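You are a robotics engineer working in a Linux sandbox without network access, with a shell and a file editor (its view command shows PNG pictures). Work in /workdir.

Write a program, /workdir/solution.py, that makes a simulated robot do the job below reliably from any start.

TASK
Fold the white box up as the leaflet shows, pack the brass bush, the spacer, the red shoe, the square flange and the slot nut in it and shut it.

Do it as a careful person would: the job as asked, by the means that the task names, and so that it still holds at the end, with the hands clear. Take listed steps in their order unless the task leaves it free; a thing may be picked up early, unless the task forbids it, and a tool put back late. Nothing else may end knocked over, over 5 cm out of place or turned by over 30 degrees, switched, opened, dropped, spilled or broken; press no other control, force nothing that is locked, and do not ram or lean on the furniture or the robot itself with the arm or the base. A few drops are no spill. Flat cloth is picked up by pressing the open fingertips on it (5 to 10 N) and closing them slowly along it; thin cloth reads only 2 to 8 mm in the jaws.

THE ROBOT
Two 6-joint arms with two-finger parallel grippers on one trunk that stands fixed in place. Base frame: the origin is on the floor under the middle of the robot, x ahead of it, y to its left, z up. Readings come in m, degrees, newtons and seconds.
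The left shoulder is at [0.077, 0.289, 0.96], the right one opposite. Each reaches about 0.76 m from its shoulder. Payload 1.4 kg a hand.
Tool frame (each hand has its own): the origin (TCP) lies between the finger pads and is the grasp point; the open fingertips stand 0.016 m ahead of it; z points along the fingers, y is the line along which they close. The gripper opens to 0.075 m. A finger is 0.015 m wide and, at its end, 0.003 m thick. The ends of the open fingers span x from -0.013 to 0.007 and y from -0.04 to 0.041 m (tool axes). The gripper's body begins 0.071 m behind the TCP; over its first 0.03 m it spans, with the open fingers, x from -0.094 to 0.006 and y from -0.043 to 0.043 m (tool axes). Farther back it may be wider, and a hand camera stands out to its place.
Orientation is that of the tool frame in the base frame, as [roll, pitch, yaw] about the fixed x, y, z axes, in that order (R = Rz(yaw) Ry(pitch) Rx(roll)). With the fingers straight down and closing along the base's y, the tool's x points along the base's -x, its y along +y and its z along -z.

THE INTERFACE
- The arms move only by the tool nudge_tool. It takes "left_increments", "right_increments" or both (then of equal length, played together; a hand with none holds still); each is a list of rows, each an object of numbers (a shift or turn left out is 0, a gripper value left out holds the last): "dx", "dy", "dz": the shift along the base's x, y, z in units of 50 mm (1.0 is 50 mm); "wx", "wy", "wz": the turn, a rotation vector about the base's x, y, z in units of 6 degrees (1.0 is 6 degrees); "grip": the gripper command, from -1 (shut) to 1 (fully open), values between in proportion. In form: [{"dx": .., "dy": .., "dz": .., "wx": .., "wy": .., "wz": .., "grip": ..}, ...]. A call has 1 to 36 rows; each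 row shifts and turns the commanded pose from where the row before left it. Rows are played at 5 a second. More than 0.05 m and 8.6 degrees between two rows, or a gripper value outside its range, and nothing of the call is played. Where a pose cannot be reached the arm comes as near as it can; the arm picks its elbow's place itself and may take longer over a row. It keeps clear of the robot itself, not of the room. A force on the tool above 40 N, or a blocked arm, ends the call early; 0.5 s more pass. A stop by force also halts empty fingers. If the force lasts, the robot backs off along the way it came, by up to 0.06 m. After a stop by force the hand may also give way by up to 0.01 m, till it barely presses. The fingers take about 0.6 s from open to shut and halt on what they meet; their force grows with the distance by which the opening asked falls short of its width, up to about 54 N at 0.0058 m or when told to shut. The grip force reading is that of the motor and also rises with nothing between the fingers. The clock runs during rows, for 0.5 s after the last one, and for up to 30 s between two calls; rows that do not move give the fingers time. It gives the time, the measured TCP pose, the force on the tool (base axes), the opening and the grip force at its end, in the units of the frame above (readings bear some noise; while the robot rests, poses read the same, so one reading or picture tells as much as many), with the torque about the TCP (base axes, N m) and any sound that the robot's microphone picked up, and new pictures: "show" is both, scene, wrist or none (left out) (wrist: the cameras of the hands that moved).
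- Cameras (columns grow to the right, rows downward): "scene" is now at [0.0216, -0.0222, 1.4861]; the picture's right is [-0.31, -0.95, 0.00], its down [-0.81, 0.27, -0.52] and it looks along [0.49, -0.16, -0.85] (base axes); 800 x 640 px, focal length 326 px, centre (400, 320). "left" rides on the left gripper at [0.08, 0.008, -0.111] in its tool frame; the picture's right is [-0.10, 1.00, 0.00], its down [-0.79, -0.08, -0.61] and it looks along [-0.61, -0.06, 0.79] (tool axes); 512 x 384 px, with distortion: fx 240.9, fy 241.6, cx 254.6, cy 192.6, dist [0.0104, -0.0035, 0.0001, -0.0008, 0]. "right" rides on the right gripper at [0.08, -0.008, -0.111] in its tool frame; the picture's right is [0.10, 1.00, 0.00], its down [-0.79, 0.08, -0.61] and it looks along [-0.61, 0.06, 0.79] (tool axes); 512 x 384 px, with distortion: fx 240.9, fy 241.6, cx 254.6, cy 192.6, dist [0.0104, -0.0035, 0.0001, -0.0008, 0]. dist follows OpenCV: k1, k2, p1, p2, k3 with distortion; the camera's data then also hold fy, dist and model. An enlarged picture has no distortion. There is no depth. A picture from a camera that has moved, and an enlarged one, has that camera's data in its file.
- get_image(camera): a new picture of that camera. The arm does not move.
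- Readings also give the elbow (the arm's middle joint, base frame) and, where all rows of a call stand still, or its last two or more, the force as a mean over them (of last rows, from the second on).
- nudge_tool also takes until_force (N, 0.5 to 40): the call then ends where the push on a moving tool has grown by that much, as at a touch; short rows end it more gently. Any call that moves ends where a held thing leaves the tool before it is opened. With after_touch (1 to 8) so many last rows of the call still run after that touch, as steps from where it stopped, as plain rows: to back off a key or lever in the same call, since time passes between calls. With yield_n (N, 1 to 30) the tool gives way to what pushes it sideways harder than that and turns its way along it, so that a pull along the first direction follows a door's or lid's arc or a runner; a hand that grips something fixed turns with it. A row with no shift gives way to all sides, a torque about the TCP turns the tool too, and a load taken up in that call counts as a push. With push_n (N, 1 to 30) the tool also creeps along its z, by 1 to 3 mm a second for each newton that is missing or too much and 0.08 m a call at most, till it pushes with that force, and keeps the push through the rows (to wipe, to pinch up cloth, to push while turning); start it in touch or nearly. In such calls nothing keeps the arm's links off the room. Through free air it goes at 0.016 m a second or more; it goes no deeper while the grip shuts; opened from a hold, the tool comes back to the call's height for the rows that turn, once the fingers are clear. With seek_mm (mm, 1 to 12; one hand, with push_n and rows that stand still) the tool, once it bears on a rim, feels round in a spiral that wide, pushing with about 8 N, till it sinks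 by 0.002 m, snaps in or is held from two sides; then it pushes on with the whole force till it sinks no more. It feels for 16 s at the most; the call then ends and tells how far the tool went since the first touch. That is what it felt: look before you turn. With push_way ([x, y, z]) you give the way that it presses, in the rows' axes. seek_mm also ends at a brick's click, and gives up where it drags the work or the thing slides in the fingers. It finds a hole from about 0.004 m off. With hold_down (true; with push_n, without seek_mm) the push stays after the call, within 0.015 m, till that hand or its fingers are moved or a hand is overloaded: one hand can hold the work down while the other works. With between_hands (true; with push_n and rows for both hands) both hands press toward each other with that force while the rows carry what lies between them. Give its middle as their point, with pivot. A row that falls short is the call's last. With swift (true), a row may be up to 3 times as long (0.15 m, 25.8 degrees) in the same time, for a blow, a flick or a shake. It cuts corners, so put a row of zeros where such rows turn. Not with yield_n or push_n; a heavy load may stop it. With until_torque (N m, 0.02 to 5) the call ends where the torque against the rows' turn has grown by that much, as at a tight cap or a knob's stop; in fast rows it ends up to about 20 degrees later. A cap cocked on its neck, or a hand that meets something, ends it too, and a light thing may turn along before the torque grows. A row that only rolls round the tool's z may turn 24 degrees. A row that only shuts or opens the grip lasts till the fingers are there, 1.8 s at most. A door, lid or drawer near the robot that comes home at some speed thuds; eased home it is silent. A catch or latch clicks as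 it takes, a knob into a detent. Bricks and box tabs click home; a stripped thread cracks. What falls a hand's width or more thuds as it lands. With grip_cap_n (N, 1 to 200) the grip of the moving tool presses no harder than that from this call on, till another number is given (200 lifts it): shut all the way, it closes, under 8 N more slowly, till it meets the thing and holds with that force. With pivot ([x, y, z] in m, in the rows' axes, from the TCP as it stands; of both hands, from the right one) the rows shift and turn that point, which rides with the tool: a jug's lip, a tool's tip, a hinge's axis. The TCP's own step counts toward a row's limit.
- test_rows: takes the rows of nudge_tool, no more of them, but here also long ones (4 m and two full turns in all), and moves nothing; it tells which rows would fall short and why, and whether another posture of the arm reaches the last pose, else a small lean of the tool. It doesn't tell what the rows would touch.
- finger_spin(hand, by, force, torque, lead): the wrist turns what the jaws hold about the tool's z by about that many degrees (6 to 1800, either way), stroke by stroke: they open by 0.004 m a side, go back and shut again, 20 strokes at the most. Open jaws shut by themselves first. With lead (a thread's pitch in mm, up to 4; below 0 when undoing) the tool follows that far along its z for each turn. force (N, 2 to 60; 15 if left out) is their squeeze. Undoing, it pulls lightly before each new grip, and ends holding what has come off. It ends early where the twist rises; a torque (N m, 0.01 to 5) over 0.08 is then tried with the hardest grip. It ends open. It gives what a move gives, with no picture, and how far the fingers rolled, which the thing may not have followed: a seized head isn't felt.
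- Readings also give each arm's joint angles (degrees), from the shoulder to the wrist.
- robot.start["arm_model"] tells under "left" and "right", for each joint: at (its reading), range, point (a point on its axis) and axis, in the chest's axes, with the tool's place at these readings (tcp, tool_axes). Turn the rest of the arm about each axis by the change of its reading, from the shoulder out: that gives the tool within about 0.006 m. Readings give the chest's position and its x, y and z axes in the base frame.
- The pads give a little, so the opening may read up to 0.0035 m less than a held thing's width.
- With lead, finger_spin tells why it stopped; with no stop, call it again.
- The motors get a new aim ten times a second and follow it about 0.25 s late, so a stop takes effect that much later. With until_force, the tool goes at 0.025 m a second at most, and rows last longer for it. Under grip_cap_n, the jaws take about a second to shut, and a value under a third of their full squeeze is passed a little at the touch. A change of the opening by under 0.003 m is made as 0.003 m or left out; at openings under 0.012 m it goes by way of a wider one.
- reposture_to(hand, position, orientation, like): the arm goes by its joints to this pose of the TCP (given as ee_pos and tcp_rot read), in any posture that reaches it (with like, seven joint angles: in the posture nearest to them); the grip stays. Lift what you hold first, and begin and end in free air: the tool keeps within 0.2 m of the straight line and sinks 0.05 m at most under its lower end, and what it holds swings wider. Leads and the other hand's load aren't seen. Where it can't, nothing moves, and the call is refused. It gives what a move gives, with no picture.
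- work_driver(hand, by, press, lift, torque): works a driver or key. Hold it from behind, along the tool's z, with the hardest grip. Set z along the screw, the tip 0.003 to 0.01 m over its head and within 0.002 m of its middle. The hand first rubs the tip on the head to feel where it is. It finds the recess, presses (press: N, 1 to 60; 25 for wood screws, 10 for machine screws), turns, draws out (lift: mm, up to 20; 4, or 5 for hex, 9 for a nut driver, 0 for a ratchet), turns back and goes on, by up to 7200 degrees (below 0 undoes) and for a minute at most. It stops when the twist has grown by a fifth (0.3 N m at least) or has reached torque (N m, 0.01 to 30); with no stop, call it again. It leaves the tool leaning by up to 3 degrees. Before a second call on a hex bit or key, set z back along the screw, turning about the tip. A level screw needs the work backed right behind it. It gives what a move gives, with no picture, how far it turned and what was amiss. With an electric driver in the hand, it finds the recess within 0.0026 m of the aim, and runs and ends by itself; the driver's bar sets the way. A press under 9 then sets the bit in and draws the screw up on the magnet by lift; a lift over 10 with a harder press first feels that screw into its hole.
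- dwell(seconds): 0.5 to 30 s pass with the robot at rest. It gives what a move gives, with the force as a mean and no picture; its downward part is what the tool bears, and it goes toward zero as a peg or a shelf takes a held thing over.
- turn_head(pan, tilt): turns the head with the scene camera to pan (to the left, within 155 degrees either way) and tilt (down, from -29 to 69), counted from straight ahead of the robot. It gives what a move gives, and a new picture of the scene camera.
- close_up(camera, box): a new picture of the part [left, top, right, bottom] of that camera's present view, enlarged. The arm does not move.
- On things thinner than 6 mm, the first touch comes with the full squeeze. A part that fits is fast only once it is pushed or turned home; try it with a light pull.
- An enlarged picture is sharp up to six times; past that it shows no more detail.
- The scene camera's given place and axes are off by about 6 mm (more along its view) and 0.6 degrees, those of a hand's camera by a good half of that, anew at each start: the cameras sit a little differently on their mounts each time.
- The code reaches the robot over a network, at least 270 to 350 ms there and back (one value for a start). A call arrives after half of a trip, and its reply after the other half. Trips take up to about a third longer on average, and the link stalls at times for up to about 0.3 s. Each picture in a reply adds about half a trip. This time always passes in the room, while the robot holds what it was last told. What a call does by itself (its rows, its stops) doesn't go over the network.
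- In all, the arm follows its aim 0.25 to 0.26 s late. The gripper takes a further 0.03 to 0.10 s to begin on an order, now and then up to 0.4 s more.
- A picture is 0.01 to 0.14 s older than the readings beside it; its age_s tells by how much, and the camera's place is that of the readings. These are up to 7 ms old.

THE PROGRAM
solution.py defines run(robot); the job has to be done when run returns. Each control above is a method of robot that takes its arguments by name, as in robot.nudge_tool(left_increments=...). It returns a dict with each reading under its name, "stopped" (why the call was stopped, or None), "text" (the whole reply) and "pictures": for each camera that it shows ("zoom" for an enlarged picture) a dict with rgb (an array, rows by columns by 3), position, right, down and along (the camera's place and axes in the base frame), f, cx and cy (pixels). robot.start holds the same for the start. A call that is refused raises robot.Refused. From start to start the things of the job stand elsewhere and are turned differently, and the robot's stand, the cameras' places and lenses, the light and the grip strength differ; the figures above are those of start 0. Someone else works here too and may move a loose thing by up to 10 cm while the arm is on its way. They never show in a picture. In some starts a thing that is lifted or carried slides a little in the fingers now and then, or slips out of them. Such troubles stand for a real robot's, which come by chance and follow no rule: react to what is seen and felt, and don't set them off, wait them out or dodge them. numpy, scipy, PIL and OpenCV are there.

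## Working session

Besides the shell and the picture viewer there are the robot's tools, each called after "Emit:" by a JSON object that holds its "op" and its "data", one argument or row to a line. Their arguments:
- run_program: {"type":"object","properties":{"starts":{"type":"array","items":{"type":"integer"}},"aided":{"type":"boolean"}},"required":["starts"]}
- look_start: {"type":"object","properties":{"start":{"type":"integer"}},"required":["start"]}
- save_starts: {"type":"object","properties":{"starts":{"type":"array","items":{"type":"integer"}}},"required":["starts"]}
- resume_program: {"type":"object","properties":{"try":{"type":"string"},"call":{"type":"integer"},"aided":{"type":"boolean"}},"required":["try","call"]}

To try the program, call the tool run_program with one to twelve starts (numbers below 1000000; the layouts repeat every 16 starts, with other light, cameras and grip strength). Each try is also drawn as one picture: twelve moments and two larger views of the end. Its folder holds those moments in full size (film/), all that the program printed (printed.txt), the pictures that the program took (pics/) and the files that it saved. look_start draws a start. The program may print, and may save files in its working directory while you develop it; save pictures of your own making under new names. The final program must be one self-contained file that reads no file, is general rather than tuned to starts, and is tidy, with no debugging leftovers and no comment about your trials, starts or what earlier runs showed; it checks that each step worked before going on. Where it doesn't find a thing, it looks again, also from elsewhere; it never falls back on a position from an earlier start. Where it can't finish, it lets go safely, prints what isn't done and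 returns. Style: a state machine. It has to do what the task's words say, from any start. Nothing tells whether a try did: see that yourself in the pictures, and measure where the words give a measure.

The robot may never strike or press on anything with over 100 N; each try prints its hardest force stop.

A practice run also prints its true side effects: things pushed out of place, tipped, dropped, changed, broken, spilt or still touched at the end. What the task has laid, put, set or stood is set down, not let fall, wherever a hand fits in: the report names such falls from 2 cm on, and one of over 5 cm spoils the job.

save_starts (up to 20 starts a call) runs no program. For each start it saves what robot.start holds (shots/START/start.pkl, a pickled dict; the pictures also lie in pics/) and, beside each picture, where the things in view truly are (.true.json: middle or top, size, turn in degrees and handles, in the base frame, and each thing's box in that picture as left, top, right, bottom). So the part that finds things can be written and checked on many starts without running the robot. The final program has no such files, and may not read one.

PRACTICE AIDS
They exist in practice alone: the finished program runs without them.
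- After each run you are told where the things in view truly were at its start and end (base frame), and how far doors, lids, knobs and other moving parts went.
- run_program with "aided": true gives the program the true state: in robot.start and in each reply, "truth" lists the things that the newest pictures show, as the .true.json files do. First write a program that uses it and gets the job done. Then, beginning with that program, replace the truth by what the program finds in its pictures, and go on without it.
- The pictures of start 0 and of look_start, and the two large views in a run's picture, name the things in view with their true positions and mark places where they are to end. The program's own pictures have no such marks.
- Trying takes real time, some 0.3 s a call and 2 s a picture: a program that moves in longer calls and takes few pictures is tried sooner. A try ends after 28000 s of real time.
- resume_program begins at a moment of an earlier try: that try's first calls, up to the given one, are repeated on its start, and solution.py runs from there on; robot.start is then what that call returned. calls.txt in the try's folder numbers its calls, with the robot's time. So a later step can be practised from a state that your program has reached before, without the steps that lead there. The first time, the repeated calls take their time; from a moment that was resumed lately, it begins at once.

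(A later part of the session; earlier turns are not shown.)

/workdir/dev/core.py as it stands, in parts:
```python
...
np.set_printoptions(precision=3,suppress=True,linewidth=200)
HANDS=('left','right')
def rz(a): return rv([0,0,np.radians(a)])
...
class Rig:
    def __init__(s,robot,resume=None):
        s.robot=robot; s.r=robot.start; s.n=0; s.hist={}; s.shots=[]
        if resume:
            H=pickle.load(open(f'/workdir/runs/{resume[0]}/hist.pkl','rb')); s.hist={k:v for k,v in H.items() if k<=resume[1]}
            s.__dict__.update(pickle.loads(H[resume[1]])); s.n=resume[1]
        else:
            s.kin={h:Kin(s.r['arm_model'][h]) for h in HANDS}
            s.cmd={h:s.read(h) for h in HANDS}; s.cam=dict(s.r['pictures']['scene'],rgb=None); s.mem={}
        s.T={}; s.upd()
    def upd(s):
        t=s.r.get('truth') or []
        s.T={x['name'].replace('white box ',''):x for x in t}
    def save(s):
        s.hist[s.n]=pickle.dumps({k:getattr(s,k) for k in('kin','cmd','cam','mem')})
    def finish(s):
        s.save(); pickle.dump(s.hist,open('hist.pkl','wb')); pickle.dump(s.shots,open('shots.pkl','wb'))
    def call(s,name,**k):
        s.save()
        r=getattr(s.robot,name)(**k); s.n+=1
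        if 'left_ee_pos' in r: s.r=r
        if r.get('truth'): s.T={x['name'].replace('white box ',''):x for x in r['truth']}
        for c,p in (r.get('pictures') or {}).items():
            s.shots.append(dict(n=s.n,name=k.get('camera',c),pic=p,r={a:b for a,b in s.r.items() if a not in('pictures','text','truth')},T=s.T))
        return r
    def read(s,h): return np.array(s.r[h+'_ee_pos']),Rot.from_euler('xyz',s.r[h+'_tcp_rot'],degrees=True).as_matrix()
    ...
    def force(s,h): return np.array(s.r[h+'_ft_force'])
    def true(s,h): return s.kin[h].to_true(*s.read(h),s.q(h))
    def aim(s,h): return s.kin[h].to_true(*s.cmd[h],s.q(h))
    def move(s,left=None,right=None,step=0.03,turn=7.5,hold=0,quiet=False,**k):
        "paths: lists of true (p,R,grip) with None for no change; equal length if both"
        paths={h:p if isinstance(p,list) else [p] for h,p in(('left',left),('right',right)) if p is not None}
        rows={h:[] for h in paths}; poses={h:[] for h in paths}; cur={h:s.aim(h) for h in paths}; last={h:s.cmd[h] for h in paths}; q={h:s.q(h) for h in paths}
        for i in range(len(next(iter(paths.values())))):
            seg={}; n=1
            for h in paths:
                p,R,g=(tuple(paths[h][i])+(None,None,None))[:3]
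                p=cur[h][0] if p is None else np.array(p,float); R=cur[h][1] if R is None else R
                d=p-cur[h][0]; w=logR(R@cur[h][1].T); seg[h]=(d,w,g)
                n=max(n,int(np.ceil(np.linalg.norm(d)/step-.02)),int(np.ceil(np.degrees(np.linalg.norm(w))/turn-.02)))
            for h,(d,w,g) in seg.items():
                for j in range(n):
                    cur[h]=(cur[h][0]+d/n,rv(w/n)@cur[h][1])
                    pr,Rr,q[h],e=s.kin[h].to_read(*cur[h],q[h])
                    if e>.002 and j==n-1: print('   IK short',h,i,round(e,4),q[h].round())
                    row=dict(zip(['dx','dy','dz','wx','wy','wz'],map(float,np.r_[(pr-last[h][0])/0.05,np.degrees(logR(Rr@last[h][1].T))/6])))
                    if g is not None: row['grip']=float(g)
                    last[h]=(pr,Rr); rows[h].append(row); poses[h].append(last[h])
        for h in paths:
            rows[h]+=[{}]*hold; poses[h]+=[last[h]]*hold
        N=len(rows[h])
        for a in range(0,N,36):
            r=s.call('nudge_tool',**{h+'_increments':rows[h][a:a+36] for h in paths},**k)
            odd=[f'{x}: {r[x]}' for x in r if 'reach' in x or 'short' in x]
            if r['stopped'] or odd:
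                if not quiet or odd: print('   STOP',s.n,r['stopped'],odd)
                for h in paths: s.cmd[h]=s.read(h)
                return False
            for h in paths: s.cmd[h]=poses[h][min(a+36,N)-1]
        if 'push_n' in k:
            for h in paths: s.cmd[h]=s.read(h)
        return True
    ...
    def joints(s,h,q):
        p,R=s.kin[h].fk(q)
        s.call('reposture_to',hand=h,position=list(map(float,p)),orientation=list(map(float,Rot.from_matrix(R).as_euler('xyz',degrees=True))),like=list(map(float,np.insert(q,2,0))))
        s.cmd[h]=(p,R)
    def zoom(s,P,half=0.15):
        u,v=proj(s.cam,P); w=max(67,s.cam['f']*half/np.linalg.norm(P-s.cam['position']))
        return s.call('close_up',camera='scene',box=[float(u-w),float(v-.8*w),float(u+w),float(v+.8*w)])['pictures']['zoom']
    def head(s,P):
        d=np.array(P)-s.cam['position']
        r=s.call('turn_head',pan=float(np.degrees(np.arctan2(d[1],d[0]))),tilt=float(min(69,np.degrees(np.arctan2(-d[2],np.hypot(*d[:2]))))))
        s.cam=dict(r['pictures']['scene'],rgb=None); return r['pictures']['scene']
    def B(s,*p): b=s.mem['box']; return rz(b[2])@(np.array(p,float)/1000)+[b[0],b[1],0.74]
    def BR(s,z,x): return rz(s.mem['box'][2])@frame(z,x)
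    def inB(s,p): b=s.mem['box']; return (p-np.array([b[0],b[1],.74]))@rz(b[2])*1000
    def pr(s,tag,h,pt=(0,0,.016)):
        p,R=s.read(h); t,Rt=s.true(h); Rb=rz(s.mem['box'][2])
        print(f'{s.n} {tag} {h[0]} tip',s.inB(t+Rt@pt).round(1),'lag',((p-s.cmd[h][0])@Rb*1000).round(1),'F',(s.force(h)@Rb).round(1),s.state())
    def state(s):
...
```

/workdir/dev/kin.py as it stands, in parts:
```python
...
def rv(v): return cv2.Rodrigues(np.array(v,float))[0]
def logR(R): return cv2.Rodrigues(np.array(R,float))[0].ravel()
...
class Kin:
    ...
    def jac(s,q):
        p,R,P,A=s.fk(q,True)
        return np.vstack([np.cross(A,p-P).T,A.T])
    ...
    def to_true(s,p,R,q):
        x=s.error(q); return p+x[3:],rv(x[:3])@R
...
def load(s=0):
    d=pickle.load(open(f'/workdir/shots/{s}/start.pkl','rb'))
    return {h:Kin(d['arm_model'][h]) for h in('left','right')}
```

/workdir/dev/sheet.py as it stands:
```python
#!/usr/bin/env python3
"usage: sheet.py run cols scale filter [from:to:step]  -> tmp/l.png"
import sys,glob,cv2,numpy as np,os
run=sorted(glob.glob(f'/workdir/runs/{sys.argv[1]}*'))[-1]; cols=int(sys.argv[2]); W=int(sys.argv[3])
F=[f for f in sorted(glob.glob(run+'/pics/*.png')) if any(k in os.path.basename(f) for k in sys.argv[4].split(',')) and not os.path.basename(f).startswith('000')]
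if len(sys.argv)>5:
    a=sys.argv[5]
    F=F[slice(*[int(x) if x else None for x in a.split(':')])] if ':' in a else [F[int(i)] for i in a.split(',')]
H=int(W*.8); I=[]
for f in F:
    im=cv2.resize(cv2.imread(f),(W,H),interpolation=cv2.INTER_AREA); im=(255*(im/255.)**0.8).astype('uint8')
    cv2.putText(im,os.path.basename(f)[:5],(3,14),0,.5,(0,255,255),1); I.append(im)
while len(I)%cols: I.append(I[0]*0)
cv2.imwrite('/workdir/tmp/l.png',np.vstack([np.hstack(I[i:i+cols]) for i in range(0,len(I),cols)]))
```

Emit:
{"op": "run_program", "data": {
  "starts": [7],
  "aided": true
}}

```text
start 7: the program ran to its end; ended at 42 s after 35 calls; force stops 0; side effects: sample box is still touched; picture: runs/007_start7/film.png
truly, at the start (base frame, m): white box middle [0.342, -0.155, 0.741], turned -166.0 degrees; brass bush middle [0.438, 0.231, 0.75], turned -85.0 degrees; white box inside top [0.343, -0.157, 0.743], turned -166.0 degrees; spacer middle [0.276, 0.083, 0.748], turned -139.0 degrees; red shoe middle [0.55, 0.161, 0.749], turned -103.0 degrees; square flange middle [0.328, 0.235, 0.748], turned -97.0 degrees; slot nut middle [0.357, 0.159, 0.75], turned -176.0 degrees; white box right front ear middle [0.209, -0.077, 0.741], turned to -0.0 degrees (shut 90.0, open 0.0); white box front wall middle [0.317, -0.052, 0.741], turned to -0.0 degrees (shut 90.0, open 0.0); white box wall top middle [0.311, -0.025, 0.741], turned to -0.0 degrees (shut 90.0, open 0.0); white box inner wall middle [0.304, 0.002, 0.741], turned to 0.0 degrees (shut 90.0, open 0.0); spring collet middle [0.409, 0.404, 0.762], turned 0.0 degrees; white box right side middle [0.234, -0.181, 0.741], turned to 0.0 degrees (shut 90.0, open 0.0); twist drill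 middle [0.509, 0.404, 0.802], turned 0.0 degrees; white box left front ear middle [0.425, -0.025, 0.741], turned to -0.0 degrees (shut 90.0, open 0.0); spring collet middle [0.409, 0.459, 0.762], turned 0.0 degrees
truly, at the end (base frame, m): white box middle [0.343, -0.161, 0.741], turned -167.0 degrees; brass bush middle [0.438, 0.231, 0.75], turned -85.0 degrees; white box inside top [0.344, -0.162, 0.743], turned -167.0 degrees; spacer middle [0.276, 0.083, 0.748], turned -139.0 degrees; red shoe middle [0.55, 0.161, 0.749], turned -103.0 degrees; square flange middle [0.328, 0.235, 0.748], turned -97.0 degrees; slot nut middle [0.357, 0.159, 0.75], turned -176.0 degrees; white box left side middle [0.452, -0.135, 0.742], turned to 0.1 degrees (shut 90.0, open 0.0); white box front wall middle [0.319, -0.057, 0.741], turned to 0.0 degrees (shut 90.0, open 0.0); white box left back ear middle [0.476, -0.238, 0.742], turned to 0.0 degrees (shut 90.0, open 0.0); white box wall top middle [0.312, -0.03, 0.742], turned to -0.0 degrees (shut 90.0, open 0.0); white box right side middle [0.235, -0.187, 0.742], turned to 0.0 degrees (shut 90.0, open 0.0); white box right front ear middle [0.21, -0.082, 0.742], turned to 0.0 degrees (shut 90.0, open 0.0); white box inner wall middle [0.306, -0.004, 0.742], turned to -0.0 degrees (shut 90.0, open 0.0); white box left front ear middle [0.426, -0.03, 0.742], turned to 0.0 degrees (shut 90.0, open 0.0); white box back wall middle [0.368, -0.264, 0.741], turned to 0.0 degrees (shut 90.0, open 0.0)
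truly, parts that move: white box right front ear turns from 90 (shut) to 0 (open) degrees: -0 at the start, -0 to -0 on the way, 0 at the end; white box front wall turns from 90 (shut) to 0 (open) degrees: -0 at the start, -0 to -0 on the way, 0 at the end; white box wall top turns from 90 (shut) to 0 (open) degrees: -0 at the start, -0 to -0 on the way, -0 at the end; white box inner wall turns from 90 (shut) to 0 (open) degrees: 0 at the start, 0 to 0 on the way, -0 at the end; white box right side turns from 90 (shut) to 0 (open) degrees: 0 at the start, 0 to 0 on the way, 0 at the end; white box left front ear turns from 90 (shut) to 0 (open) degrees: -0 at the start, -0 to -0 on the way, 0 at the end; white box left side turns from 90 (shut) to 0 (open) degrees: 0 at the start, 0 to 0.1 on the way, 0.1 at the end; white box left back ear turns from 90 (shut) to 0 (open) degrees: 0 at the start, 0 to 0 on the way, 0 at the end
[-20.5  39.7   5.2] lag [-0.5 -0.3  1.2] F [0.  0.2 2.1] box [-0.  0.  1.] 0 t0 
7 z2 l tip [-20.1  40.4   3.3] lag [-0.   0.4  1.3] F [0.4 0.  1.1] box [-0.  0.  1.] 0 t0 
8 z0 l tip [-20.3  39.8   2.7] lag [-0.2 -0.2  2.7] F [-0.8  0.6  2.1] box [-0. -1.  1.] 0 t0 
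9 z-2 l tip [-20.7  39.3   2.3] lag [-0.5 -0.6  4.3] F [-1.3  2.   4.3] box [-0. -1.  1.] 0 t0 
10 z-4 l tip [-21.6  37.6   1.8] lag [-1.4 -2.1  5.8] F [-1.6  4.3  7.1] box [ 0. -2.  1.] 0 t0 
11 z-6 l tip [-21.6  36.3   1.3] lag [-1.4 -3.3  7.3] F [-0.7  3.5  7.7] box [-0. -4.  1.] -1 t0 
12 z-8 l tip [-21.7  34.9   1.1] lag [-1.5 -4.6  9.1] F [0.1 2.7 9.9] box [-0. -5.  1.] -1 t0 
13 z10 r tip [145.3 -40.6  12.1] lag [ 0.3 -0.5  2. ] F [ 0.7 -0.1  1.7] box [-0. -5.  1.] -1 t0 
14 z5 r tip [145.3 -40.8   6.8] lag [ 0.3 -0.7  1.7] F [ 3.6 -0.9 -0.5] box [-0. -5.  1.] -1 t0 
15 z3 r tip [144.6 -40.7   4.6] lag [-0.3 -0.6  1.5] F [-5.4  1.3  1.4] box [-0. -5.  1.] -1 t0 
16 z2 r tip [145.1 -40.6   3.8] lag [ 0.1 -0.5  1.7] F [-2.3  0.3  0.6] box [-0. -5.  1.] -1 t0 
17 z1 r tip [144.8 -40.6   1.8] lag [-0.1 -0.5  0.7] F [-6.   0.2  1.2] box [-0. -5.  1.] -1 t0 
18 z0 r tip [145.  -40.8   0.7] lag [ 0.1 -0.7  0.6] F [0.8 0.1 0. ] box [-0. -5.  1.] -1 t0 
19 z-1 r tip [145.  -40.9   0.2] lag [ 0.  -0.8  1.1] F [-4.5  0.5  2.1] box [-0. -5.  1.] -1 t0 
20 z-2 r tip [144.9 -40.4   0.3] lag [-0.  -0.3  2.2] F [4.8 0.3 2.5] box [-0. -5.  1.] -1 t0 
21 z-3 r tip [144.9 -40.8   0. ] lag [-0.  -0.7  2.9] F [-1.6 -0.1  4.4] box [-0. -5.  1.] -1 t0 
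23 x140 r tip [144.2 -39.9   0.6] lag [4.  0.1 1.5] F [6.9 0.3 2.6] box [-0. -5.  1.] -1 t0 
24 x137 r tip [143.7 -40.3   0.5] lag [ 6.5 -0.3  1.4] F [ 5.8 -0.2  4.3] box [-0. -5.  1.] -1 t0 
25 x135 r tip [143.5 -40.4   0.5] lag [ 8.1 -0.4  1.4] F [ 6.7 -0.5  4.2] box [-0. -5.  1.] -1 t0 
26 x133 r tip [142.9 -40.3   0.4] lag [ 9.4 -0.4  1.3] F [6.3 0.8 3.4] box [-0. -5.  1.] -1 t0 
27 x131 r tip [142.5 -40.3  -0. ] lag [11.  -0.3  0.9] F [-3.2  0.4  4.2] box [-0. -5.  1.] -1 t0 
29 a5 r tip [135.3 -40.5   2.5] lag [ 4.3 -0.5 -0.8] F [ 2.1 -0.7 -0.4] box [-1. -6.  1.] -1 t0 
30 a10 r tip [131.5 -41.    5.6] lag [ 1.2 -0.9 -1.9] F [-1.4 -0.5 -0.7] box [-1. -6.  1.] -1 t0 
31 a20 r tip [128.9 -41.3  14.3] lag [ 0.6 -1.2 -1.5] F [ 5.9  0.1 -0.6] box [-1. -6.  1.] -1 t0 
32 a30 r tip [126.3 -41.4  22. ] lag [ 1.3 -1.3 -1.6] F [ 5.  -0.4 -1.5] box [-1. -6.  1.] -1 t0 
33 a45 r tip [117.9 -41.7  31.9] lag [ 0.  -1.5 -1.9] F [ 4.5 -0.4 -1. ] box [-1. -6.  1.] -1 t0
```

```bash
cd /workdir; head -16 runs/007*/printed.txt; python3 dev/sheet.py 007 2 640 zoom,right,left
```

```text
4 z10 l tip [-19.8  39.5  11.9] lag [ 0.2 -0.5  1.9] F [ 0.  -0.4  1. ] box [-0.  0.  1.] 0 t0 
5 z6 l tip [-20.3  39.6   7. ] lag [-0.2 -0.4  1. ] F [-0.1  0.2  1. ] box [-0.  0.  1.] 0 t0 
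6 z4 l tip [-20.5  39.7   5.2] lag [-0.5 -0.3  1.2] F [0.  0.2 2.1] box [-0.  0.  1.] 0 t0 
7 z2 l tip [-20.1  40.4   3.3] lag [-0.   0.4  1.3] F [0.4 0.  1.1] box [-0.  0.  1.] 0 t0 
8 z0 l tip [-20.3  39.8   2.7] lag [-0.2 -0.2  2.7] F [-0.8  0.6  2.1] box [-0. -1.  1.] 0 t0 
9 z-2 l tip [-20.7  39.3   2.3] lag [-0.5 -0.6  4.3] F [-1.3  2.   4.3] box [-0. -1.  1.] 0 t0 
10 z-4 l tip [-21.6  37.6   1.8] lag [-1.4 -2.1  5.8] F [-1.6  4.3  7.1] box [ 0. -2.  1.] 0 t0 
11 z-6 l tip [-21.6  36.3   1.3] lag [-1.4 -3.3  7.3] F [-0.7  3.5  7.7] box [-0. -4.  1.] -1 t0 
12 z-8 l tip [-21.7  34.9   1.1] lag [-1.5 -4.6  9.1] F [0.1 2.7 9.9] box [-0. -5.  1.] -1 t0 
13 z10 r tip [145.3 -40.6  12.1] lag [ 0.3 -0.5  2. ] F [ 0.7 -0.1  1.7] box [-0. -5.  1.] -1 t0 
14 z5 r tip [145.3 -40.8   6.8] lag [ 0.3 -0.7  1.7] F [ 3.6 -0.9 -0.5] box [-0. -5.  1.] -1 t0 
15 z3 r tip [144.6 -40.7   4.6] lag [-0.3 -0.6  1.5] F [-5.4  1.3  1.4] box [-0. -5.  1.] -1 t0 
16 z2 r tip [145.1 -40.6   3.8] lag [ 0.1 -0.5  1.7] F [-2.3  0.3  0.6] box [-0. -5.  1.] -1 t0 
17 z1 r tip [144.8 -40.6   1.8] lag [-0.1 -0.5  0.7] F [-6.   0.2  1.2] box [-0. -5.  1.] -1 t0 
18 z0 r tip [145.  -40.8   0.7] lag [ 0.1 -0.7  0.6] F [0.8 0.1 0. ] box [-0. -5.  1.] -1 t0 
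19 z-1 r tip [145.  -40.9   0.2] lag [ 0.  -0.8  1.1] F [-4.5  0.5  2.1] box [-0. -5.  1.] -1 t0 
```

View /workdir/tmp/l.png

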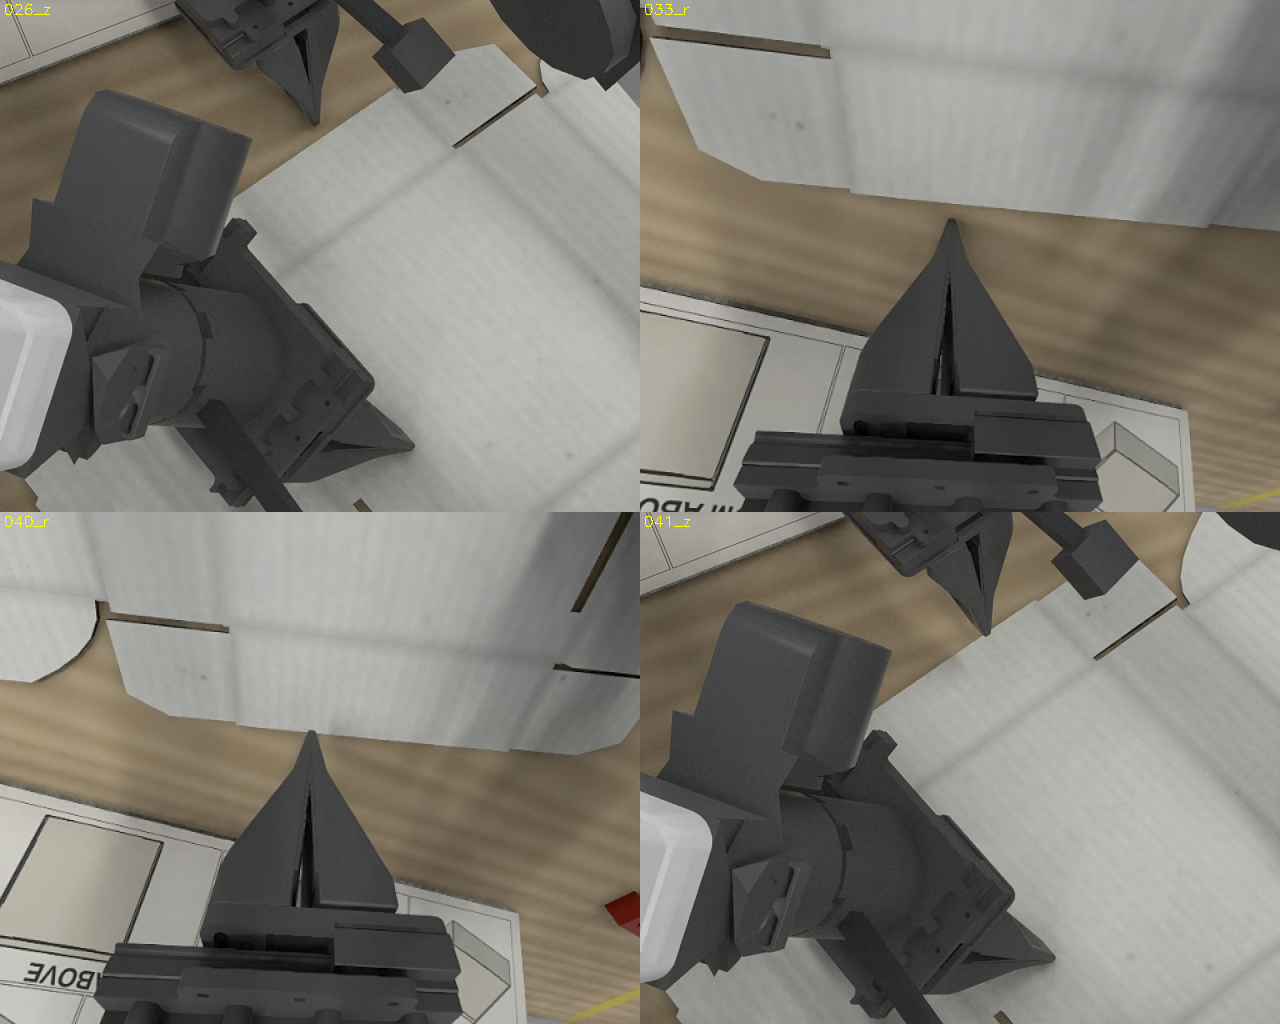

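```bash
cd /workdir; python3 - <<'E'
s=open('dev/core.py').read()
s=s.replace("s.hist[s.n]=pickle.dumps({k:getattr(s,k) for k in('kin','cmd','cam','mem')})","s.last={a:b for a,b in s.r.items() if a not in('pictures','text','truth')}\n        s.hist[s.n]=pickle.dumps({k:getattr(s,k) for k in('kin','cmd','cam','mem','last','T')})")
s=s.replace("s.T={}; s.upd()","s.upd()").replace("s.T={x['name'].replace('white box ',''):x for x in t}","s.T={x['name'].replace('white box ',''):x for x in t}\n        if 'left_ee_pos' not in s.r: s.r=s.last")
open('dev/core.py','w').write(s)
E
cat > solution.py <<'E'
import sys; sys.path.insert(0,'/workdir/dev')
from vis import *
def run(robot):
    g=Rig(robot)
    try: go(g)
    finally: g.finish()
TIP=np.array([0,0,.016])
def go(g):
    for h,t in pickle.load(open('/workdir/dev/th7.pkl','rb')).items(): g.kin[h].th=t
    g.mem['box']=np.array([0.3421,-0.155,13.6]); B=g.B
    g.head(B(0,0,0))
    RL=g.BR([0,-.6,-1],[-1,0,0]); RR=g.BR([0,0,-1],[-1,0,0])
    g.move(right=(B(150,-40,130),RR,-1))
    g.move(left=(B(-20,40,80),RL,-1))
    for y,z in((40,10),(40,1),(42,-3),(45,-8)):
        g.move(left=(B(-20,y,z)-RL@TIP,),step=.02); g.pr(f'z{z}','left')
    def arc(R,E,r,z0,Y=-40):
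        for A in((4,8),(12,16,20),(25,30,35,40,45)):
            g.move(right=[(B(86.5+r*np.cos(np.radians(a)),Y,z0+49*np.sin(np.radians(a)))-R@E,R) for a in A],step=.004); g.pr(f'a{A[-1]}','right',E)
    def away(): 
        g.move(right=[(g.aim('right')[0]+B(30,0,0)-B(0,0,0),),(g.aim('right')[0]+B(30,0,60)-B(0,0,0),)]); g.pr('away','right')
    E=np.array([.0065,0,.016])
    for x,z in((142,10),(142,-1),(142,1),(136,1),(132,1),(128,1)):
        g.move(right=(B(x,-40,z)-RR@E,RR),step=.01); g.pr(f'A{x},{z}','right',E)
    g.call('get_image',camera='right')
    arc(RR,E,42,2); g.call('get_image',camera='right'); g.zoom(B(60,0,20),.15)
    for x,z in((100,35),(86,35)):
        g.move(right=(B(x,-40,z)-RR@E,RR),step=.005); g.pr(f'A{x},{z}','right',E)
    away()
    for x,z in((70,35),(60,25),(50,15)):
        g.move(right=[(B(130,-40,35)-RR@E,RR),(B(x,-40,z)-RR@E,RR)],step=.01); g.pr(f'A{x},{z}','right',E)
        g.zoom(B(60,0,20),.15)
        g.move(right=(B(130,-40,35)-RR@E,RR),step=.01); g.pr(f'rel','right',E)
    g.call('dwell',seconds=20); g.pr('dwell','right')
E
```

```text
(no output)
```

Emit:
{"op": "run_program", "data": {
  "starts": [7],
  "aided": true
}}

```text
start 7: the program ran to its end; ended at 71 s after 32 calls; force stops 0; side effects: sample box is still touched; picture: runs/008_start7/film.png
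truly, at the start (base frame, m): white box middle [0.342, -0.155, 0.741], turned -166.0 degrees; brass bush middle [0.438, 0.231, 0.75], turned -85.0 degrees; white box inside top [0.343, -0.157, 0.743], turned -166.0 degrees; spacer middle [0.276, 0.083, 0.748], turned -139.0 degrees; red shoe middle [0.55, 0.161, 0.749], turned -103.0 degrees; square flange middle [0.328, 0.235, 0.748], turned -97.0 degrees; slot nut middle [0.357, 0.159, 0.75], turned -176.0 degrees; white box right front ear middle [0.209, -0.077, 0.741], turned to -0.0 degrees (shut 90.0, open 0.0); white box front wall middle [0.317, -0.052, 0.741], turned to -0.0 degrees (shut 90.0, open 0.0); white box wall top middle [0.311, -0.025, 0.741], turned to -0.0 degrees (shut 90.0, open 0.0); white box inner wall middle [0.304, 0.002, 0.741], turned to 0.0 degrees (shut 90.0, open 0.0); spring collet middle [0.409, 0.404, 0.762], turned 0.0 degrees; white box right side middle [0.234, -0.181, 0.741], turned to 0.0 degrees (shut 90.0, open 0.0); twist drill middle [0.509, 0.404, 0.802], turned 0.0 degrees; white box left front ear middle [0.425, -0.025, 0.741], turned to -0.0 degrees (shut 90.0, open 0.0); spring collet middle [0.409, 0.459, 0.762], turned 0.0 degrees
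truly, at the end (base frame, m): white box middle [0.342, -0.157, 0.741], turned -166.0 degrees; brass bush middle [0.438, 0.231, 0.75], turned -85.0 degrees; white box inside top [0.343, -0.159, 0.743], turned -166.0 degrees; spacer middle [0.276, 0.083, 0.748], turned -139.0 degrees; red shoe middle [0.55, 0.161, 0.749], turned -103.0 degrees; square flange middle [0.328, 0.235, 0.748], turned -97.0 degrees; slot nut middle [0.357, 0.159, 0.75], turned -176.0 degrees; white box front wall middle [0.318, -0.054, 0.741], turned to 0.0 degrees (shut 90.0, open 0.0); white box left side middle [0.451, -0.131, 0.742], turned to 1.0 degrees (shut 90.0, open 0.0); white box left back ear middle [0.475, -0.234, 0.742], turned to 0.0 degrees (shut 90.0, open 0.0); white box wall top middle [0.311, -0.027, 0.742], turned to -0.0 degrees (shut 90.0, open 0.0); white box right side middle [0.234, -0.183, 0.742], turned to 0.0 degrees (shut 90.0, open 0.0); white box right front ear middle [0.209, -0.079, 0.742], turned to 0.0 degrees (shut 90.0, open 0.0); white box inner wall middle [0.305, 0.0, 0.742], turned to -0.0 degrees (shut 90.0, open 0.0); white box left front ear middle [0.425, -0.027, 0.742], turned to -0.0 degrees (shut 90.0, open 0.0); white box back wall middle [0.367, -0.261, 0.741], turned to 0.0 degrees (shut 90.0, open 0.0)
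truly, parts that move: white box right front ear turns from 90 (shut) to 0 (open) degrees: -0 at the start, -0 to -0 on the way, 0 at the end; white box front wall turns from 90 (shut) to 0 (open) degrees: -0 at the start, -0 to -0 on the way, 0 at the end; white box wall top turns from 90 (shut) to 0 (open) degrees: -0 at the start, -0 to -0 on the way, -0 at the end; white box inner wall turns from 90 (shut) to 0 (open) degrees: 0 at the start, 0 to 0 on the way, -0 at the end; white box right side turns from 90 (shut) to 0 (open) degrees: 0 at the start, 0 to 0 on the way, 0 at the end; white box left front ear turns from 90 (shut) to 0 (open) degrees: -0 at the start, -0 to -0 on the way, -0 at the end; white box left side turns from 90 (shut) to 0 (open) degrees: 0 at the start, 0 to 3.2 on the way, 1 at the end; white box left back ear turns from 90 (shut) to 0 (open) degrees: 0 at the start, 0 to 0 on the way, 0 at the end
4 z10 l tip [-19.8  39.3  12. ] lag [ 0.3 -0.8  1.9] F [-1.8  0.2  3. ] box [-0.  0.  1.] 0 t0 
5 z1 l tip [-20.1  39.5   2.8] lag [-0.  -0.6  1.8] F [-0.6  0.5  3.3] box [-0.  0.  1.] 0 t0 
6 z-3 l tip [-21.   38.8   2.3] lag [-0.9 -3.   5.2] F [0.  0.1 4.9] box [-0. -1.  1.] 0 t0 
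7 z-8 l tip [-21.7  38.2   1. ] lag [-1.5 -6.1  9. ] F [ 0.7  2.9 10.5] box [ 1. -1.  1.] 0 t0 
8 A142,10 r tip [142.2 -41.   12.1] lag [ 0.2 -0.9  2. ] F [1.4 0.6 0.6] box [ 1. -1.  1.] 0 t0 
9 A142,-1 r tip [142.3 -40.5   0.8] lag [ 0.3 -0.5  1.7] F [-4.  -1.1 -0.4] box [ 1. -1.  1.] 0 t0 
10 A142,1 r tip [142.1 -40.7   0.8] lag [ 0.1 -0.6 -0.3] F [4.9 0.8 1.5] box [ 1. -1.  1.] 0 t0 
11 A136,1 r tip [140.9 -40.7   1.2] lag [ 4.7 -0.7  0.1] F [6.8 0.5 1.4] box [ 1. -1.  1.] 0 t0 
12 A132,1 r tip [140.1 -40.3   0.8] lag [ 7.7 -0.4 -0.2] F [6.5 1.5 1.9] box [ 1. -1.  1.] 0 t0 
13 A128,1 r tip [138.9 -40.4   0.6] lag [10.3 -0.5 -0.4] F [6.5 0.2 1.7] box [ 1. -1.  1.] 0 t0 
15 a8 r tip [135.1 -40.5   5. ] lag [ 6.6 -0.5 -3.8] F [ 3.7 -0.2 -2.6] box [-1. -2.  1.] 0 t0 far=3
16 a20 r tip [126.5 -41.4  16.8] lag [ 0.5 -1.3 -2. ] F [ 3.8  0.6 -0.3] box [-1. -2.  1.] 0 t0 far=1
17 a45 r tip [116.5 -41.2  35.1] lag [ 0.3 -1.1 -1.7] F [ 5.5 -0.2 -0.2] box [-1. -2.  1.] 0 t0 far=1
20 A100,35 r tip [ 99.5 -41.3  34. ] lag [-0.4 -1.2 -1.1] F [ 4.1 -0.3 -2. ] box [-1. -2.  1.] 0 t0 far=1
21 A86,35 r tip [ 85.6 -41.5  33.3] lag [-0.4 -1.3 -1.7] F [ 6.   0.4 -1.1] box [-1. -2.  1.] 0 t0 far=1
22 away r tip [122.9 -40.3  92.2] lag [ 0.4 -0.1 -2.8] F [ 0.4 -0.1 -2.6] box [-1. -2.  1.] 0 t0 far=1
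23 A70,35 r tip [ 69.1 -41.3  33.4] lag [-0.9 -1.2 -1.6] F [ 3.6  0.1 -1.3] box [-1. -2.  1.] 0 t0 far=1
25 rel r tip [130.3 -40.8  35.5] lag [ 0.3 -0.7  0.5] F [-5.5 -1.2  0.4] box [-1. -2.  1.] 0 t0 far=1
26 A60,25 r tip [ 59.2 -42.4  24.1] lag [-0.8 -2.2 -0.9] F [ 3.7  0.  -1.8] box [-1. -2.  1.] 0 t0 far=1
28 rel r tip [130.5 -40.4  35.1] lag [ 0.5 -0.3  0.1] F [-5.6 -0.5  0.6] box [-1. -2.  1.] 0 t0 far=1
29 A50,15 r tip [ 49.7 -41.1  14. ] lag [-0.3 -1.  -1.1] F [ 3.8  0.3 -1. ] box [-1. -2.  1.] 0 t0 far=1
31 rel r tip [129.7 -40.1  35.9] lag [-0.3 -0.   0.9] F [-5.1 -1.   1.4] box [-1. -2.  1.] 0 t0 far=1
32 dwell r tip [136.8 -40.2  35.6] lag [ 0.2 -0.2  0.6] F [-1.9  1.  -0.4] box [-1. -2.  1.] 0 t0 far=1
```

```bash
cd /workdir; cat > tmp/stiff.py <<'E'
import sys; sys.path.insert(0,'dev')
from vis import *
H=pickle.load(open('runs/008_start7/hist.pkl','rb'))
for h,ns in(('left',range(3,9)),('right',list(range(7,18))+[20,22,23,25])):
    for n in ns:
        s=pickle.loads(H[n]); r=s['last']; k=s['kin'][h]
        q=np.array(r[h+'_joint angles'])[[0,1,3,4,5,6]]; p=np.array(r[h+'_ee_pos']); R=Rot.from_euler('xyz',r[h+'_tcp_rot'],degrees=True).as_matrix()
        q,_=k.ik(p,R,q); qc,_=k.ik(*s['cmd'][h],q)
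        tau=k.jac(q).T@np.r_[r[h+'_ft_force'],r[h+'_torque']]
        print(h[0],n,(q-qc).round(2),tau.round(2))
E
python3 tmp/stiff.py
```

```text
l 3 [-0.11 -0.14 -0.27  0.91 -0.3  -0.52] [ 0.2  -0.29  0.92  0.72 -0.25 -0.09]
l 4 [ 0.02 -0.08 -0.62  0.97  0.02 -0.09] [ 0.81 -1.17 -0.44 -0.07 -0.46  0.07]
l 5 [ 0.02 -0.11 -0.54  0.95 -0.05 -0.05] [ 0.17 -1.36 -0.62 -0.16 -0.26  0.11]
l 6 [ 0.01 -0.3  -0.72  0.83 -0.76  0.02] [-0.07 -2.2  -1.27 -0.43 -0.28  0.16]
l 7 [ 0.01 -0.58 -0.38 -0.35 -1.48  0.24] [-0.73 -4.35 -1.97 -0.6  -0.49  0.15]
l 8 [-0.02 -0.56 -0.33 -0.49 -1.6   0.3 ] [-0.3  -3.81 -1.68 -0.52 -0.52  0.15]
r 7 [ 0.07  0.06 -0.32  0.15  0.45  0.51] [-0.07  0.37  0.34  0.22  0.09 -0.03]
r 8 [ 0.   -0.16 -0.17  0.33  0.44  0.44] [ 0.17 -0.47 -0.48 -0.24 -0.06  0.08]
r 9 [ 0.06  0.06 -0.52  0.56  0.43  0.4 ] [-0.37  1.03  1.34  0.98  0.2  -0.06]
r 10 [ 0.04  0.16 -0.25  0.19  0.43  0.38] [ 0.19 -1.69 -1.83 -1.13 -0.05  0.05]
r 11 [ 0.02  0.03 -0.3  -0.74  0.45  0.35] [-0.02 -1.98 -2.41 -1.56 -0.02  0.07]
r 12 [ 0.02  0.02 -0.34 -1.4   0.43  0.37] [ 0.46 -2.22 -2.54 -1.56 -0.21  0.08]
r 13 [-0.02 -0.   -0.36 -1.97  0.4   0.32] [-0.14 -2.05 -2.44 -1.49  0.03  0.02]
r 14 [-0.02 -0.   -0.36 -1.97  0.4   0.32] [-0.14 -2.05 -2.44 -1.49  0.03  0.02]
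r 15 [ 0.01  0.43 -0.21 -1.63  0.4   0.26] [-0.19  0.31 -0.74 -1.06  0.12 -0.01]
r 16 [-0.04  0.29 -0.1  -0.19  0.44  0.3 ] [ 0.13 -0.6  -1.16 -0.94 -0.06  0.07]
r 17 [-0.01  0.42 -0.38  0.15  0.42  0.23] [-0.25 -0.8  -1.64 -1.28  0.16 -0.  ]
r 20 [-0.    0.49 -0.57  0.56  0.39  0.04] [-0.25  0.16 -0.92 -1.02  0.1  -0.  ]
r 22 [ 0.12  0.59 -0.4   0.09  0.42  0.26] [-0.04  1.    0.39 -0.25  0.07 -0.01]
r 23 [ 0.02  0.32 -0.1   0.16  0.41 -0.14] [-0.06 -0.16 -1.07 -0.95  0.04 -0.03]
r 25 [ 0.04 -0.11  0.08 -0.07  0.45  0.38] [-0.43  0.76  1.58  1.34  0.16  0.  ]
```

```bash
cd /workdir; cat > solution.py <<'E'
import sys; sys.path.insert(0,'/workdir/dev')
from vis import *
def run(robot):
    g=Rig(robot)
    try: go(g)
    finally: g.finish()
TIP=np.array([0,0,.016])
def go(g):
    for h,t in pickle.load(open('/workdir/dev/th7.pkl','rb')).items(): g.kin[h].th=t
    g.mem['box']=np.array([0.3421,-0.155,13.6]); B=g.B
    h='right'; R=g.BR([0,0,-1],[-1,0,0])
    g.move(right=(B(150,-40,30),R,-1))
    for x,y,z in[(0,0,z) for z in(3,-2,-6,-10,-15,-20)]+[(x,0,-20) for x in(-5,-10,-20,-10,0,10,20,0)]+[(0,y,-20) for y in(-5,-10,-20,0,10,20,0)]+[(0,0,z) for z in(-15,-10,-5,0,5)]:
        g.move(right=(B(155+x,-40+y,z)-R@TIP,R),step=.01,hold=4)
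        k=g.kin[h]; q,_=k.ik(*g.read(h),g.q(h)); qc,_=k.ik(*g.cmd[h],q)
        t,Rt=g.true(h)
        print(x,y,z,g.inB(t+Rt@TIP).round(1),(g.force(h)@rz(13.6)).round(1),(q-qc).round(2),(k.jac(q).T@np.r_[g.r[h+'_ft_force'],g.r[h+'_torque']]).round(2))
    print(k.jac(q)[:3])
E
```

```text
(no output)
```

Emit:
{"op": "run_program", "data": {
  "starts": [7],
  "aided": true
}}

```text
start 7: the program ran to its end; ended at 52 s after 27 calls; force stops 0; side effects: none; picture: runs/009_start7/film.png
truly, at the start (base frame, m): white box middle [0.342, -0.155, 0.741], turned -166.0 degrees; brass bush middle [0.438, 0.231, 0.75], turned -85.0 degrees; white box inside top [0.343, -0.157, 0.743], turned -166.0 degrees; spacer middle [0.276, 0.083, 0.748], turned -139.0 degrees; red shoe middle [0.55, 0.161, 0.749], turned -103.0 degrees; square flange middle [0.328, 0.235, 0.748], turned -97.0 degrees; slot nut middle [0.357, 0.159, 0.75], turned -176.0 degrees; white box right front ear middle [0.209, -0.077, 0.741], turned to -0.0 degrees (shut 90.0, open 0.0); white box front wall middle [0.317, -0.052, 0.741], turned to -0.0 degrees (shut 90.0, open 0.0); white box wall top middle [0.311, -0.025, 0.741], turned to -0.0 degrees (shut 90.0, open 0.0); white box inner wall middle [0.304, 0.002, 0.741], turned to 0.0 degrees (shut 90.0, open 0.0); spring collet middle [0.409, 0.404, 0.762], turned 0.0 degrees; white box right side middle [0.234, -0.181, 0.741], turned to 0.0 degrees (shut 90.0, open 0.0); twist drill middle [0.509, 0.404, 0.802], turned 0.0 degrees; white box left front ear middle [0.425, -0.025, 0.741], turned to -0.0 degrees (shut 90.0, open 0.0); spring collet middle [0.409, 0.459, 0.762], turned 0.0 degrees
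truly, at the end (base frame, m): white box middle [0.342, -0.155, 0.741], turned -166.0 degrees; brass bush middle [0.438, 0.231, 0.75], turned -85.0 degrees; white box inside top [0.343, -0.157, 0.743], turned -166.0 degrees; spacer middle [0.276, 0.083, 0.748], turned -139.0 degrees; red shoe middle [0.55, 0.161, 0.749], turned -103.0 degrees; square flange middle [0.328, 0.235, 0.748], turned -97.0 degrees; slot nut middle [0.357, 0.159, 0.75], turned -176.0 degrees; white box left side middle [0.45, -0.129, 0.741], turned to 0.0 degrees (shut 90.0, open 0.0); white box left back ear middle [0.475, -0.232, 0.741], turned to 0.0 degrees (shut 90.0, open 0.0); white box left front ear middle [0.425, -0.025, 0.741], turned to -0.0 degrees (shut 90.0, open 0.0); white box back wall middle [0.367, -0.258, 0.741], turned to -0.0 degrees (shut 90.0, open 0.0); white box left lid wing middle [0.49, -0.336, 0.741], turned to 0.0 degrees (shut 90.0, open 0.0); box leaflet middle [0.68, -0.148, 0.873], turned -91.0 degrees; white box front wall middle [0.317, -0.052, 0.741], turned to -0.0 degrees (shut 90.0, open 0.0); white box lid middle [0.391, -0.357, 0.741], turned to 0.0 degrees (shut 90.0, open 0.0); white box wall top middle [0.311, -0.025, 0.741], turned to -0.0 degrees (shut 90.0, open 0.0)
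truly, parts that move: white box right front ear turns from 90 (shut) to 0 (open) degrees: -0 at the start, -0 to -0 on the way, -0 at the end; white box front wall turns from 90 (shut) to 0 (open) degrees: -0 at the start, -0 to -0 on the way, -0 at the end; white box wall top turns from 90 (shut) to 0 (open) degrees: -0 at the start, -0 to -0 on the way, -0 at the end; white box inner wall turns from 90 (shut) to 0 (open) degrees: 0 at the start, 0 to 0 on the way, 0 at the end; white box right side turns from 90 (shut) to 0 (open) degrees: 0 at the start, 0 to 0 on the way, 0 at the end; white box left front ear turns from 90 (shut) to 0 (open) degrees: -0 at the start, -0 to -0 on the way, -0 at the end; white box left side turns from 90 (shut) to 0 (open) degrees: 0 at the start, 0 to 0 on the way, 0 at the end; white box left back ear turns from 90 (shut) to 0 (open) degrees: 0 at the start, 0 to 0 on the way, 0 at the end
  -0.11   0.  ]
-10 0 -20 [151.6 -40.3  -4. ] [ 2.8 -0.4 23.1] [-0.05 -1.51 -1.02  1.2   0.19  0.2 ] [ -0.28 -10.68  -5.39   0.39  -0.07   0.04]
-20 0 -20 [150.4 -40.2  -4.1] [ 4.7 -0.4 23.5] [-0.1  -1.77 -0.85 -0.73  0.2   0.15] [ -0.37 -11.27  -6.29  -0.32  -0.07   0.04]
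-10 0 -20 [152.6 -40.5  -3.5] [ 2.  -1.1 23.6] [-0.07 -1.71 -0.8   0.88  0.22  0.18] [ -0.59 -10.76  -5.27   0.56   0.05   0.  ]
0 0 -20 [154.1 -40.1  -2.8] [-2.1 -0.7 21.9] [ 0.04 -1.54 -0.87  2.7   0.22  0.28] [-0.25 -9.43 -3.81  1.42 -0.04 -0.03]
10 0 -20 [154.9 -40.5  -2.5] [-2.2 -0.5 20.9] [ 0.04 -1.41 -0.74  4.45  0.2   0.37] [-0.14 -9.01 -3.55  1.55 -0.06 -0.03]
20 0 -20 [155.9 -41.4  -1.9] [-1.5  0.1 18.7] [-0.01 -1.29 -0.6   6.19  0.18  0.4 ] [ 0.06 -8.06 -3.13  1.54 -0.14  0.03]
0 0 -20 [154.1 -40.6  -3. ] [ 1.9 -0.8 22. ] [-0.02 -1.7  -0.53  2.42  0.23  0.22] [ -0.42 -10.27  -5.     0.5    0.02  -0.  ]
0 -5 -20 [154.3 -43.2  -3.1] [ 3.6  0.3 22.3] [ 0.09 -1.62 -0.67  2.44 -0.18  0.63] [  0.03 -10.69  -5.51   0.17  -0.14   0.04]
0 -10 -20 [154.5 -44.1  -3.1] [-0.9  1.8 22.2] [ 0.22 -1.44 -1.01  2.63 -1.08  0.76] [ 0.86 -9.82 -4.25  1.13 -0.49  0.09]
0 -20 -20 [154.4 -45.   -3.2] [-1.3  3.8 21.5] [ 0.42 -1.47 -0.87  2.46 -3.37  1.08] [ 1.87 -9.41 -3.98  1.2  -0.96  0.16]
0 0 -20 [154.  -40.1  -2.8] [ 0.8 -0.5 22.4] [-0.09 -1.62 -0.74  2.61 -0.18  0.05] [ -0.29 -10.26  -4.79   0.74  -0.08   0.03]
0 10 -20 [154.  -38.4  -3.1] [-0.4 -3.  21.8] [-0.24 -1.6  -0.67  2.64  1.92 -0.41] [-1.43 -9.65 -4.19  1.12  0.45 -0.07]
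0 20 -20 [153.8 -37.1  -2.9] [-0.6 -5.2 21.1] [-0.39 -1.74 -0.34  2.63  4.12 -1.04] [-2.43 -9.19 -3.85  1.26  0.96 -0.2 ]
0 0 -20 [154.1 -41.7  -3. ] [ 2.8  0.  22.2] [ 0.11 -1.41 -1.1   2.87  0.82 -0.06] [ -0.03 -10.61  -5.37   0.24  -0.02  -0.02]
0 0 -15 [154.8 -42.1  -2.1] [-0.2 -0.5 16.6] [ 0.04 -1.1  -0.8   2.04  0.75 -0.12] [-0.19 -7.47 -3.34  0.72  0.02 -0.03]
0 0 -10 [154.9 -41.9  -1.3] [-3.1 -0.3 11.3] [ 0.06 -0.66 -0.69  1.5   0.74 -0.1 ] [-0.01 -4.51 -1.43  1.16 -0.01 -0.04]
0 0 -5 [155.3 -41.6  -0.4] [3.3 0.5 5.3] [ 0.06 -0.29 -0.5   0.81  0.65 -0.1 ] [ 0.16 -3.09 -2.09 -0.59 -0.05  0.01]
0 0 0 [155.5 -41.    1. ] [-1.4 -0.3  1. ] [ 0.14 -0.04 -0.16  0.13  0.66 -0.12] [-0.09 -0.12  0.26  0.42  0.06 -0.  ]
0 0 5 [154.7 -41.4   2.6] [ 0.8  0.5 -1.9] [ 0.06  0.29 -0.01 -0.16  0.54 -0.1 ] [ 0.24  0.65  0.1  -0.32 -0.04 -0.01]
[[-0.14  -0.193 -0.283 -0.229  0.048 -0.008]
 [ 0.44  -0.058 -0.085 -0.069 -0.159  0.043]
 [ 0.    -0.442 -0.195  0.051 -0.007  0.001]]
```

```bash
cd /workdir; python3 - <<'E'
s=open('dev/core.py').read()
s=s.replace("'mem','last','T')","'mem','last','T','goal','load')")
s=s.replace("s.mem={}\n","s.mem={}\n            s.goal={h:None for h in HANDS}; s.load={h:np.zeros(3) for h in HANDS}\n")
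s=s.replace("def aim(s,h): return s.kin[h].to_true(*s.cmd[h],s.q(h))","""def aim(s,h): return s.goal[h] or s.kin[h].to_true(*s.cmd[h],s.q(h))
    def sync(s,h): s.cmd[h]=s.read(h); s.goal[h]=None; s.load[h]=np.zeros(3)
    def push(s,h):
        "force that the tip exerts, from the joints' deflection"
        k=s.kin[h]; J=k.jac(s.q(h)); p,R=s.read(h); tau=STIFF*np.linalg.solve(J,np.r_[s.cmd[h][0]-p,logR(s.cmd[h][1]@R.T)])
        w=1/np.array([.8,1.,.8,.15,.12,.1]); return np.linalg.lstsq(J[:3].T*w[:,None],tau*w,rcond=None)[0]""")
s=s.replace("HANDS=('left','right')","HANDS=('left','right'); STIFF=np.array([320,360,320,16,14,10.])")
s=s.replace("q={h:s.q(h) for h in paths}","q={h:s.q(h) for h in paths}; F={h:s.load[h] for h in paths}")
s=s.replace("p,R,g=(tuple(paths[h][i])+(None,None,None))[:3]","p,R,g,f=(tuple(paths[h][i])+(None,)*4)[:4]; f=np.zeros(3) if f is None else np.array(f,float)")
s=s.replace("seg[h]=(d,w,g)","seg[h]=(d,w,g,f-F[h]); n=max(n,int(np.ceil(np.linalg.norm(f-F[h])/4)))").replace("for h,(d,w,g) in seg","for h,(d,w,g,df) in seg")
s=s.replace("                    if e>.002 and","                    F[h]=F[h]+df/n; J=s.kin[h].jac(q[h]); x=J@((J[:3].T@F[h])/STIFF); pr=pr+x[:3]; Rr=rv(x[3:])@Rr\n                    if e>.002 and")
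s=s.replace("for h in paths: s.cmd[h]=s.read(h)","for h in paths: s.sync(h)")
s=s.replace("        if 'push_n' in k:","        for h in paths: s.goal[h]=cur[h]; s.load[h]=F[h]\n        if 'push_n' in k:")
s=s.replace("        s.cmd[h]=(p,R)\n","        s.sync(h); s.cmd[h]=(p,R)\n")
s=s.replace("'lag',((p-s.cmd[h][0])@Rb*1000).round(1),'F',(s.force(h)@Rb).round(1),","'push',(s.push(h)@Rb).round(1),")
s=s.replace("    def BR(","    def V(s,*v): return rz(s.mem['box'][2])@np.array(v,float)\n    def BR(")
open('dev/core.py','w').write(s)
E
cat > solution.py <<'E'
import sys; sys.path.insert(0,'/workdir/dev')
from vis import *
def run(robot):
    g=Rig(robot)
    try: go(g)
    finally: g.finish()
TIP=np.array([0,0,.016])
def go(g):
    for h,t in pickle.load(open('/workdir/dev/th7.pkl','rb')).items(): g.kin[h].th=t
    g.mem['box']=np.array([0.3421,-0.155,13.6]); B=g.B; V=g.V
    g.head(B(0,0,0))
    RL=g.BR([0,-.6,-1],[-1,0,0]); RR=g.BR([0,0,-1],[-1,0,0])
    g.move(right=(B(150,-40,130),RR,-1))
    g.move(left=(B(-20,20,80),RL,-1))
    g.move(left=[(B(-20,20,10)-RL@TIP,),(B(-20,20,2)-RL@TIP,),(B(-20,20,1)-RL@TIP,None,None,[0,0,-15])],step=.02); g.pr('hold','left')
    E=np.array([.0065,0,.016]); Y=-40; R=RR
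    for N in(3,5,8):
        g.move(right=[(B(145,Y,20)-R@E,R),(B(141,Y,-1)-R@E,R)],step=.01); g.pr('down','right',E)
        g.move(right=[(B(136,Y,0)-R@E,R,None,V(-N,0,0))],step=.01); g.pr('in','right',E)
        for A in((2,4),(6,8),(12,16,20),(25,30,35,40,45)):
            g.move(right=[(B(86.5+49*np.cos(np.radians(a)),Y,49*np.sin(np.radians(a)))-R@E,R,None,V(-N,0,1.5)) for a in A],step=.004); g.pr(f'a{A[-1]}','right',E)
            if A[-1]>5 and g.T['left side']['now']<2: break
        if g.T['left side']['now']>20: break
    else: return
    g.call('get_image',camera='right'); g.zoom(B(60,0,20),.15)
    for x,z in((100,30),(86,30),(70,30),(60,25),(50,15)):
        g.move(right=[(B(125,Y,30)-R@E,R),(B(x,Y,z)-R@E,R,None,V(-1,0,0))],step=.01); g.pr(f'A{x},{z}','right',E)
        g.move(right=(B(135,Y,30)-R@E,R),step=.01); g.pr(f'rel','right',E)
    g.call('dwell',seconds=20); g.pr('dwell','right'); g.zoom(B(60,0,20),.15)
E
```

```text
(no output)
```

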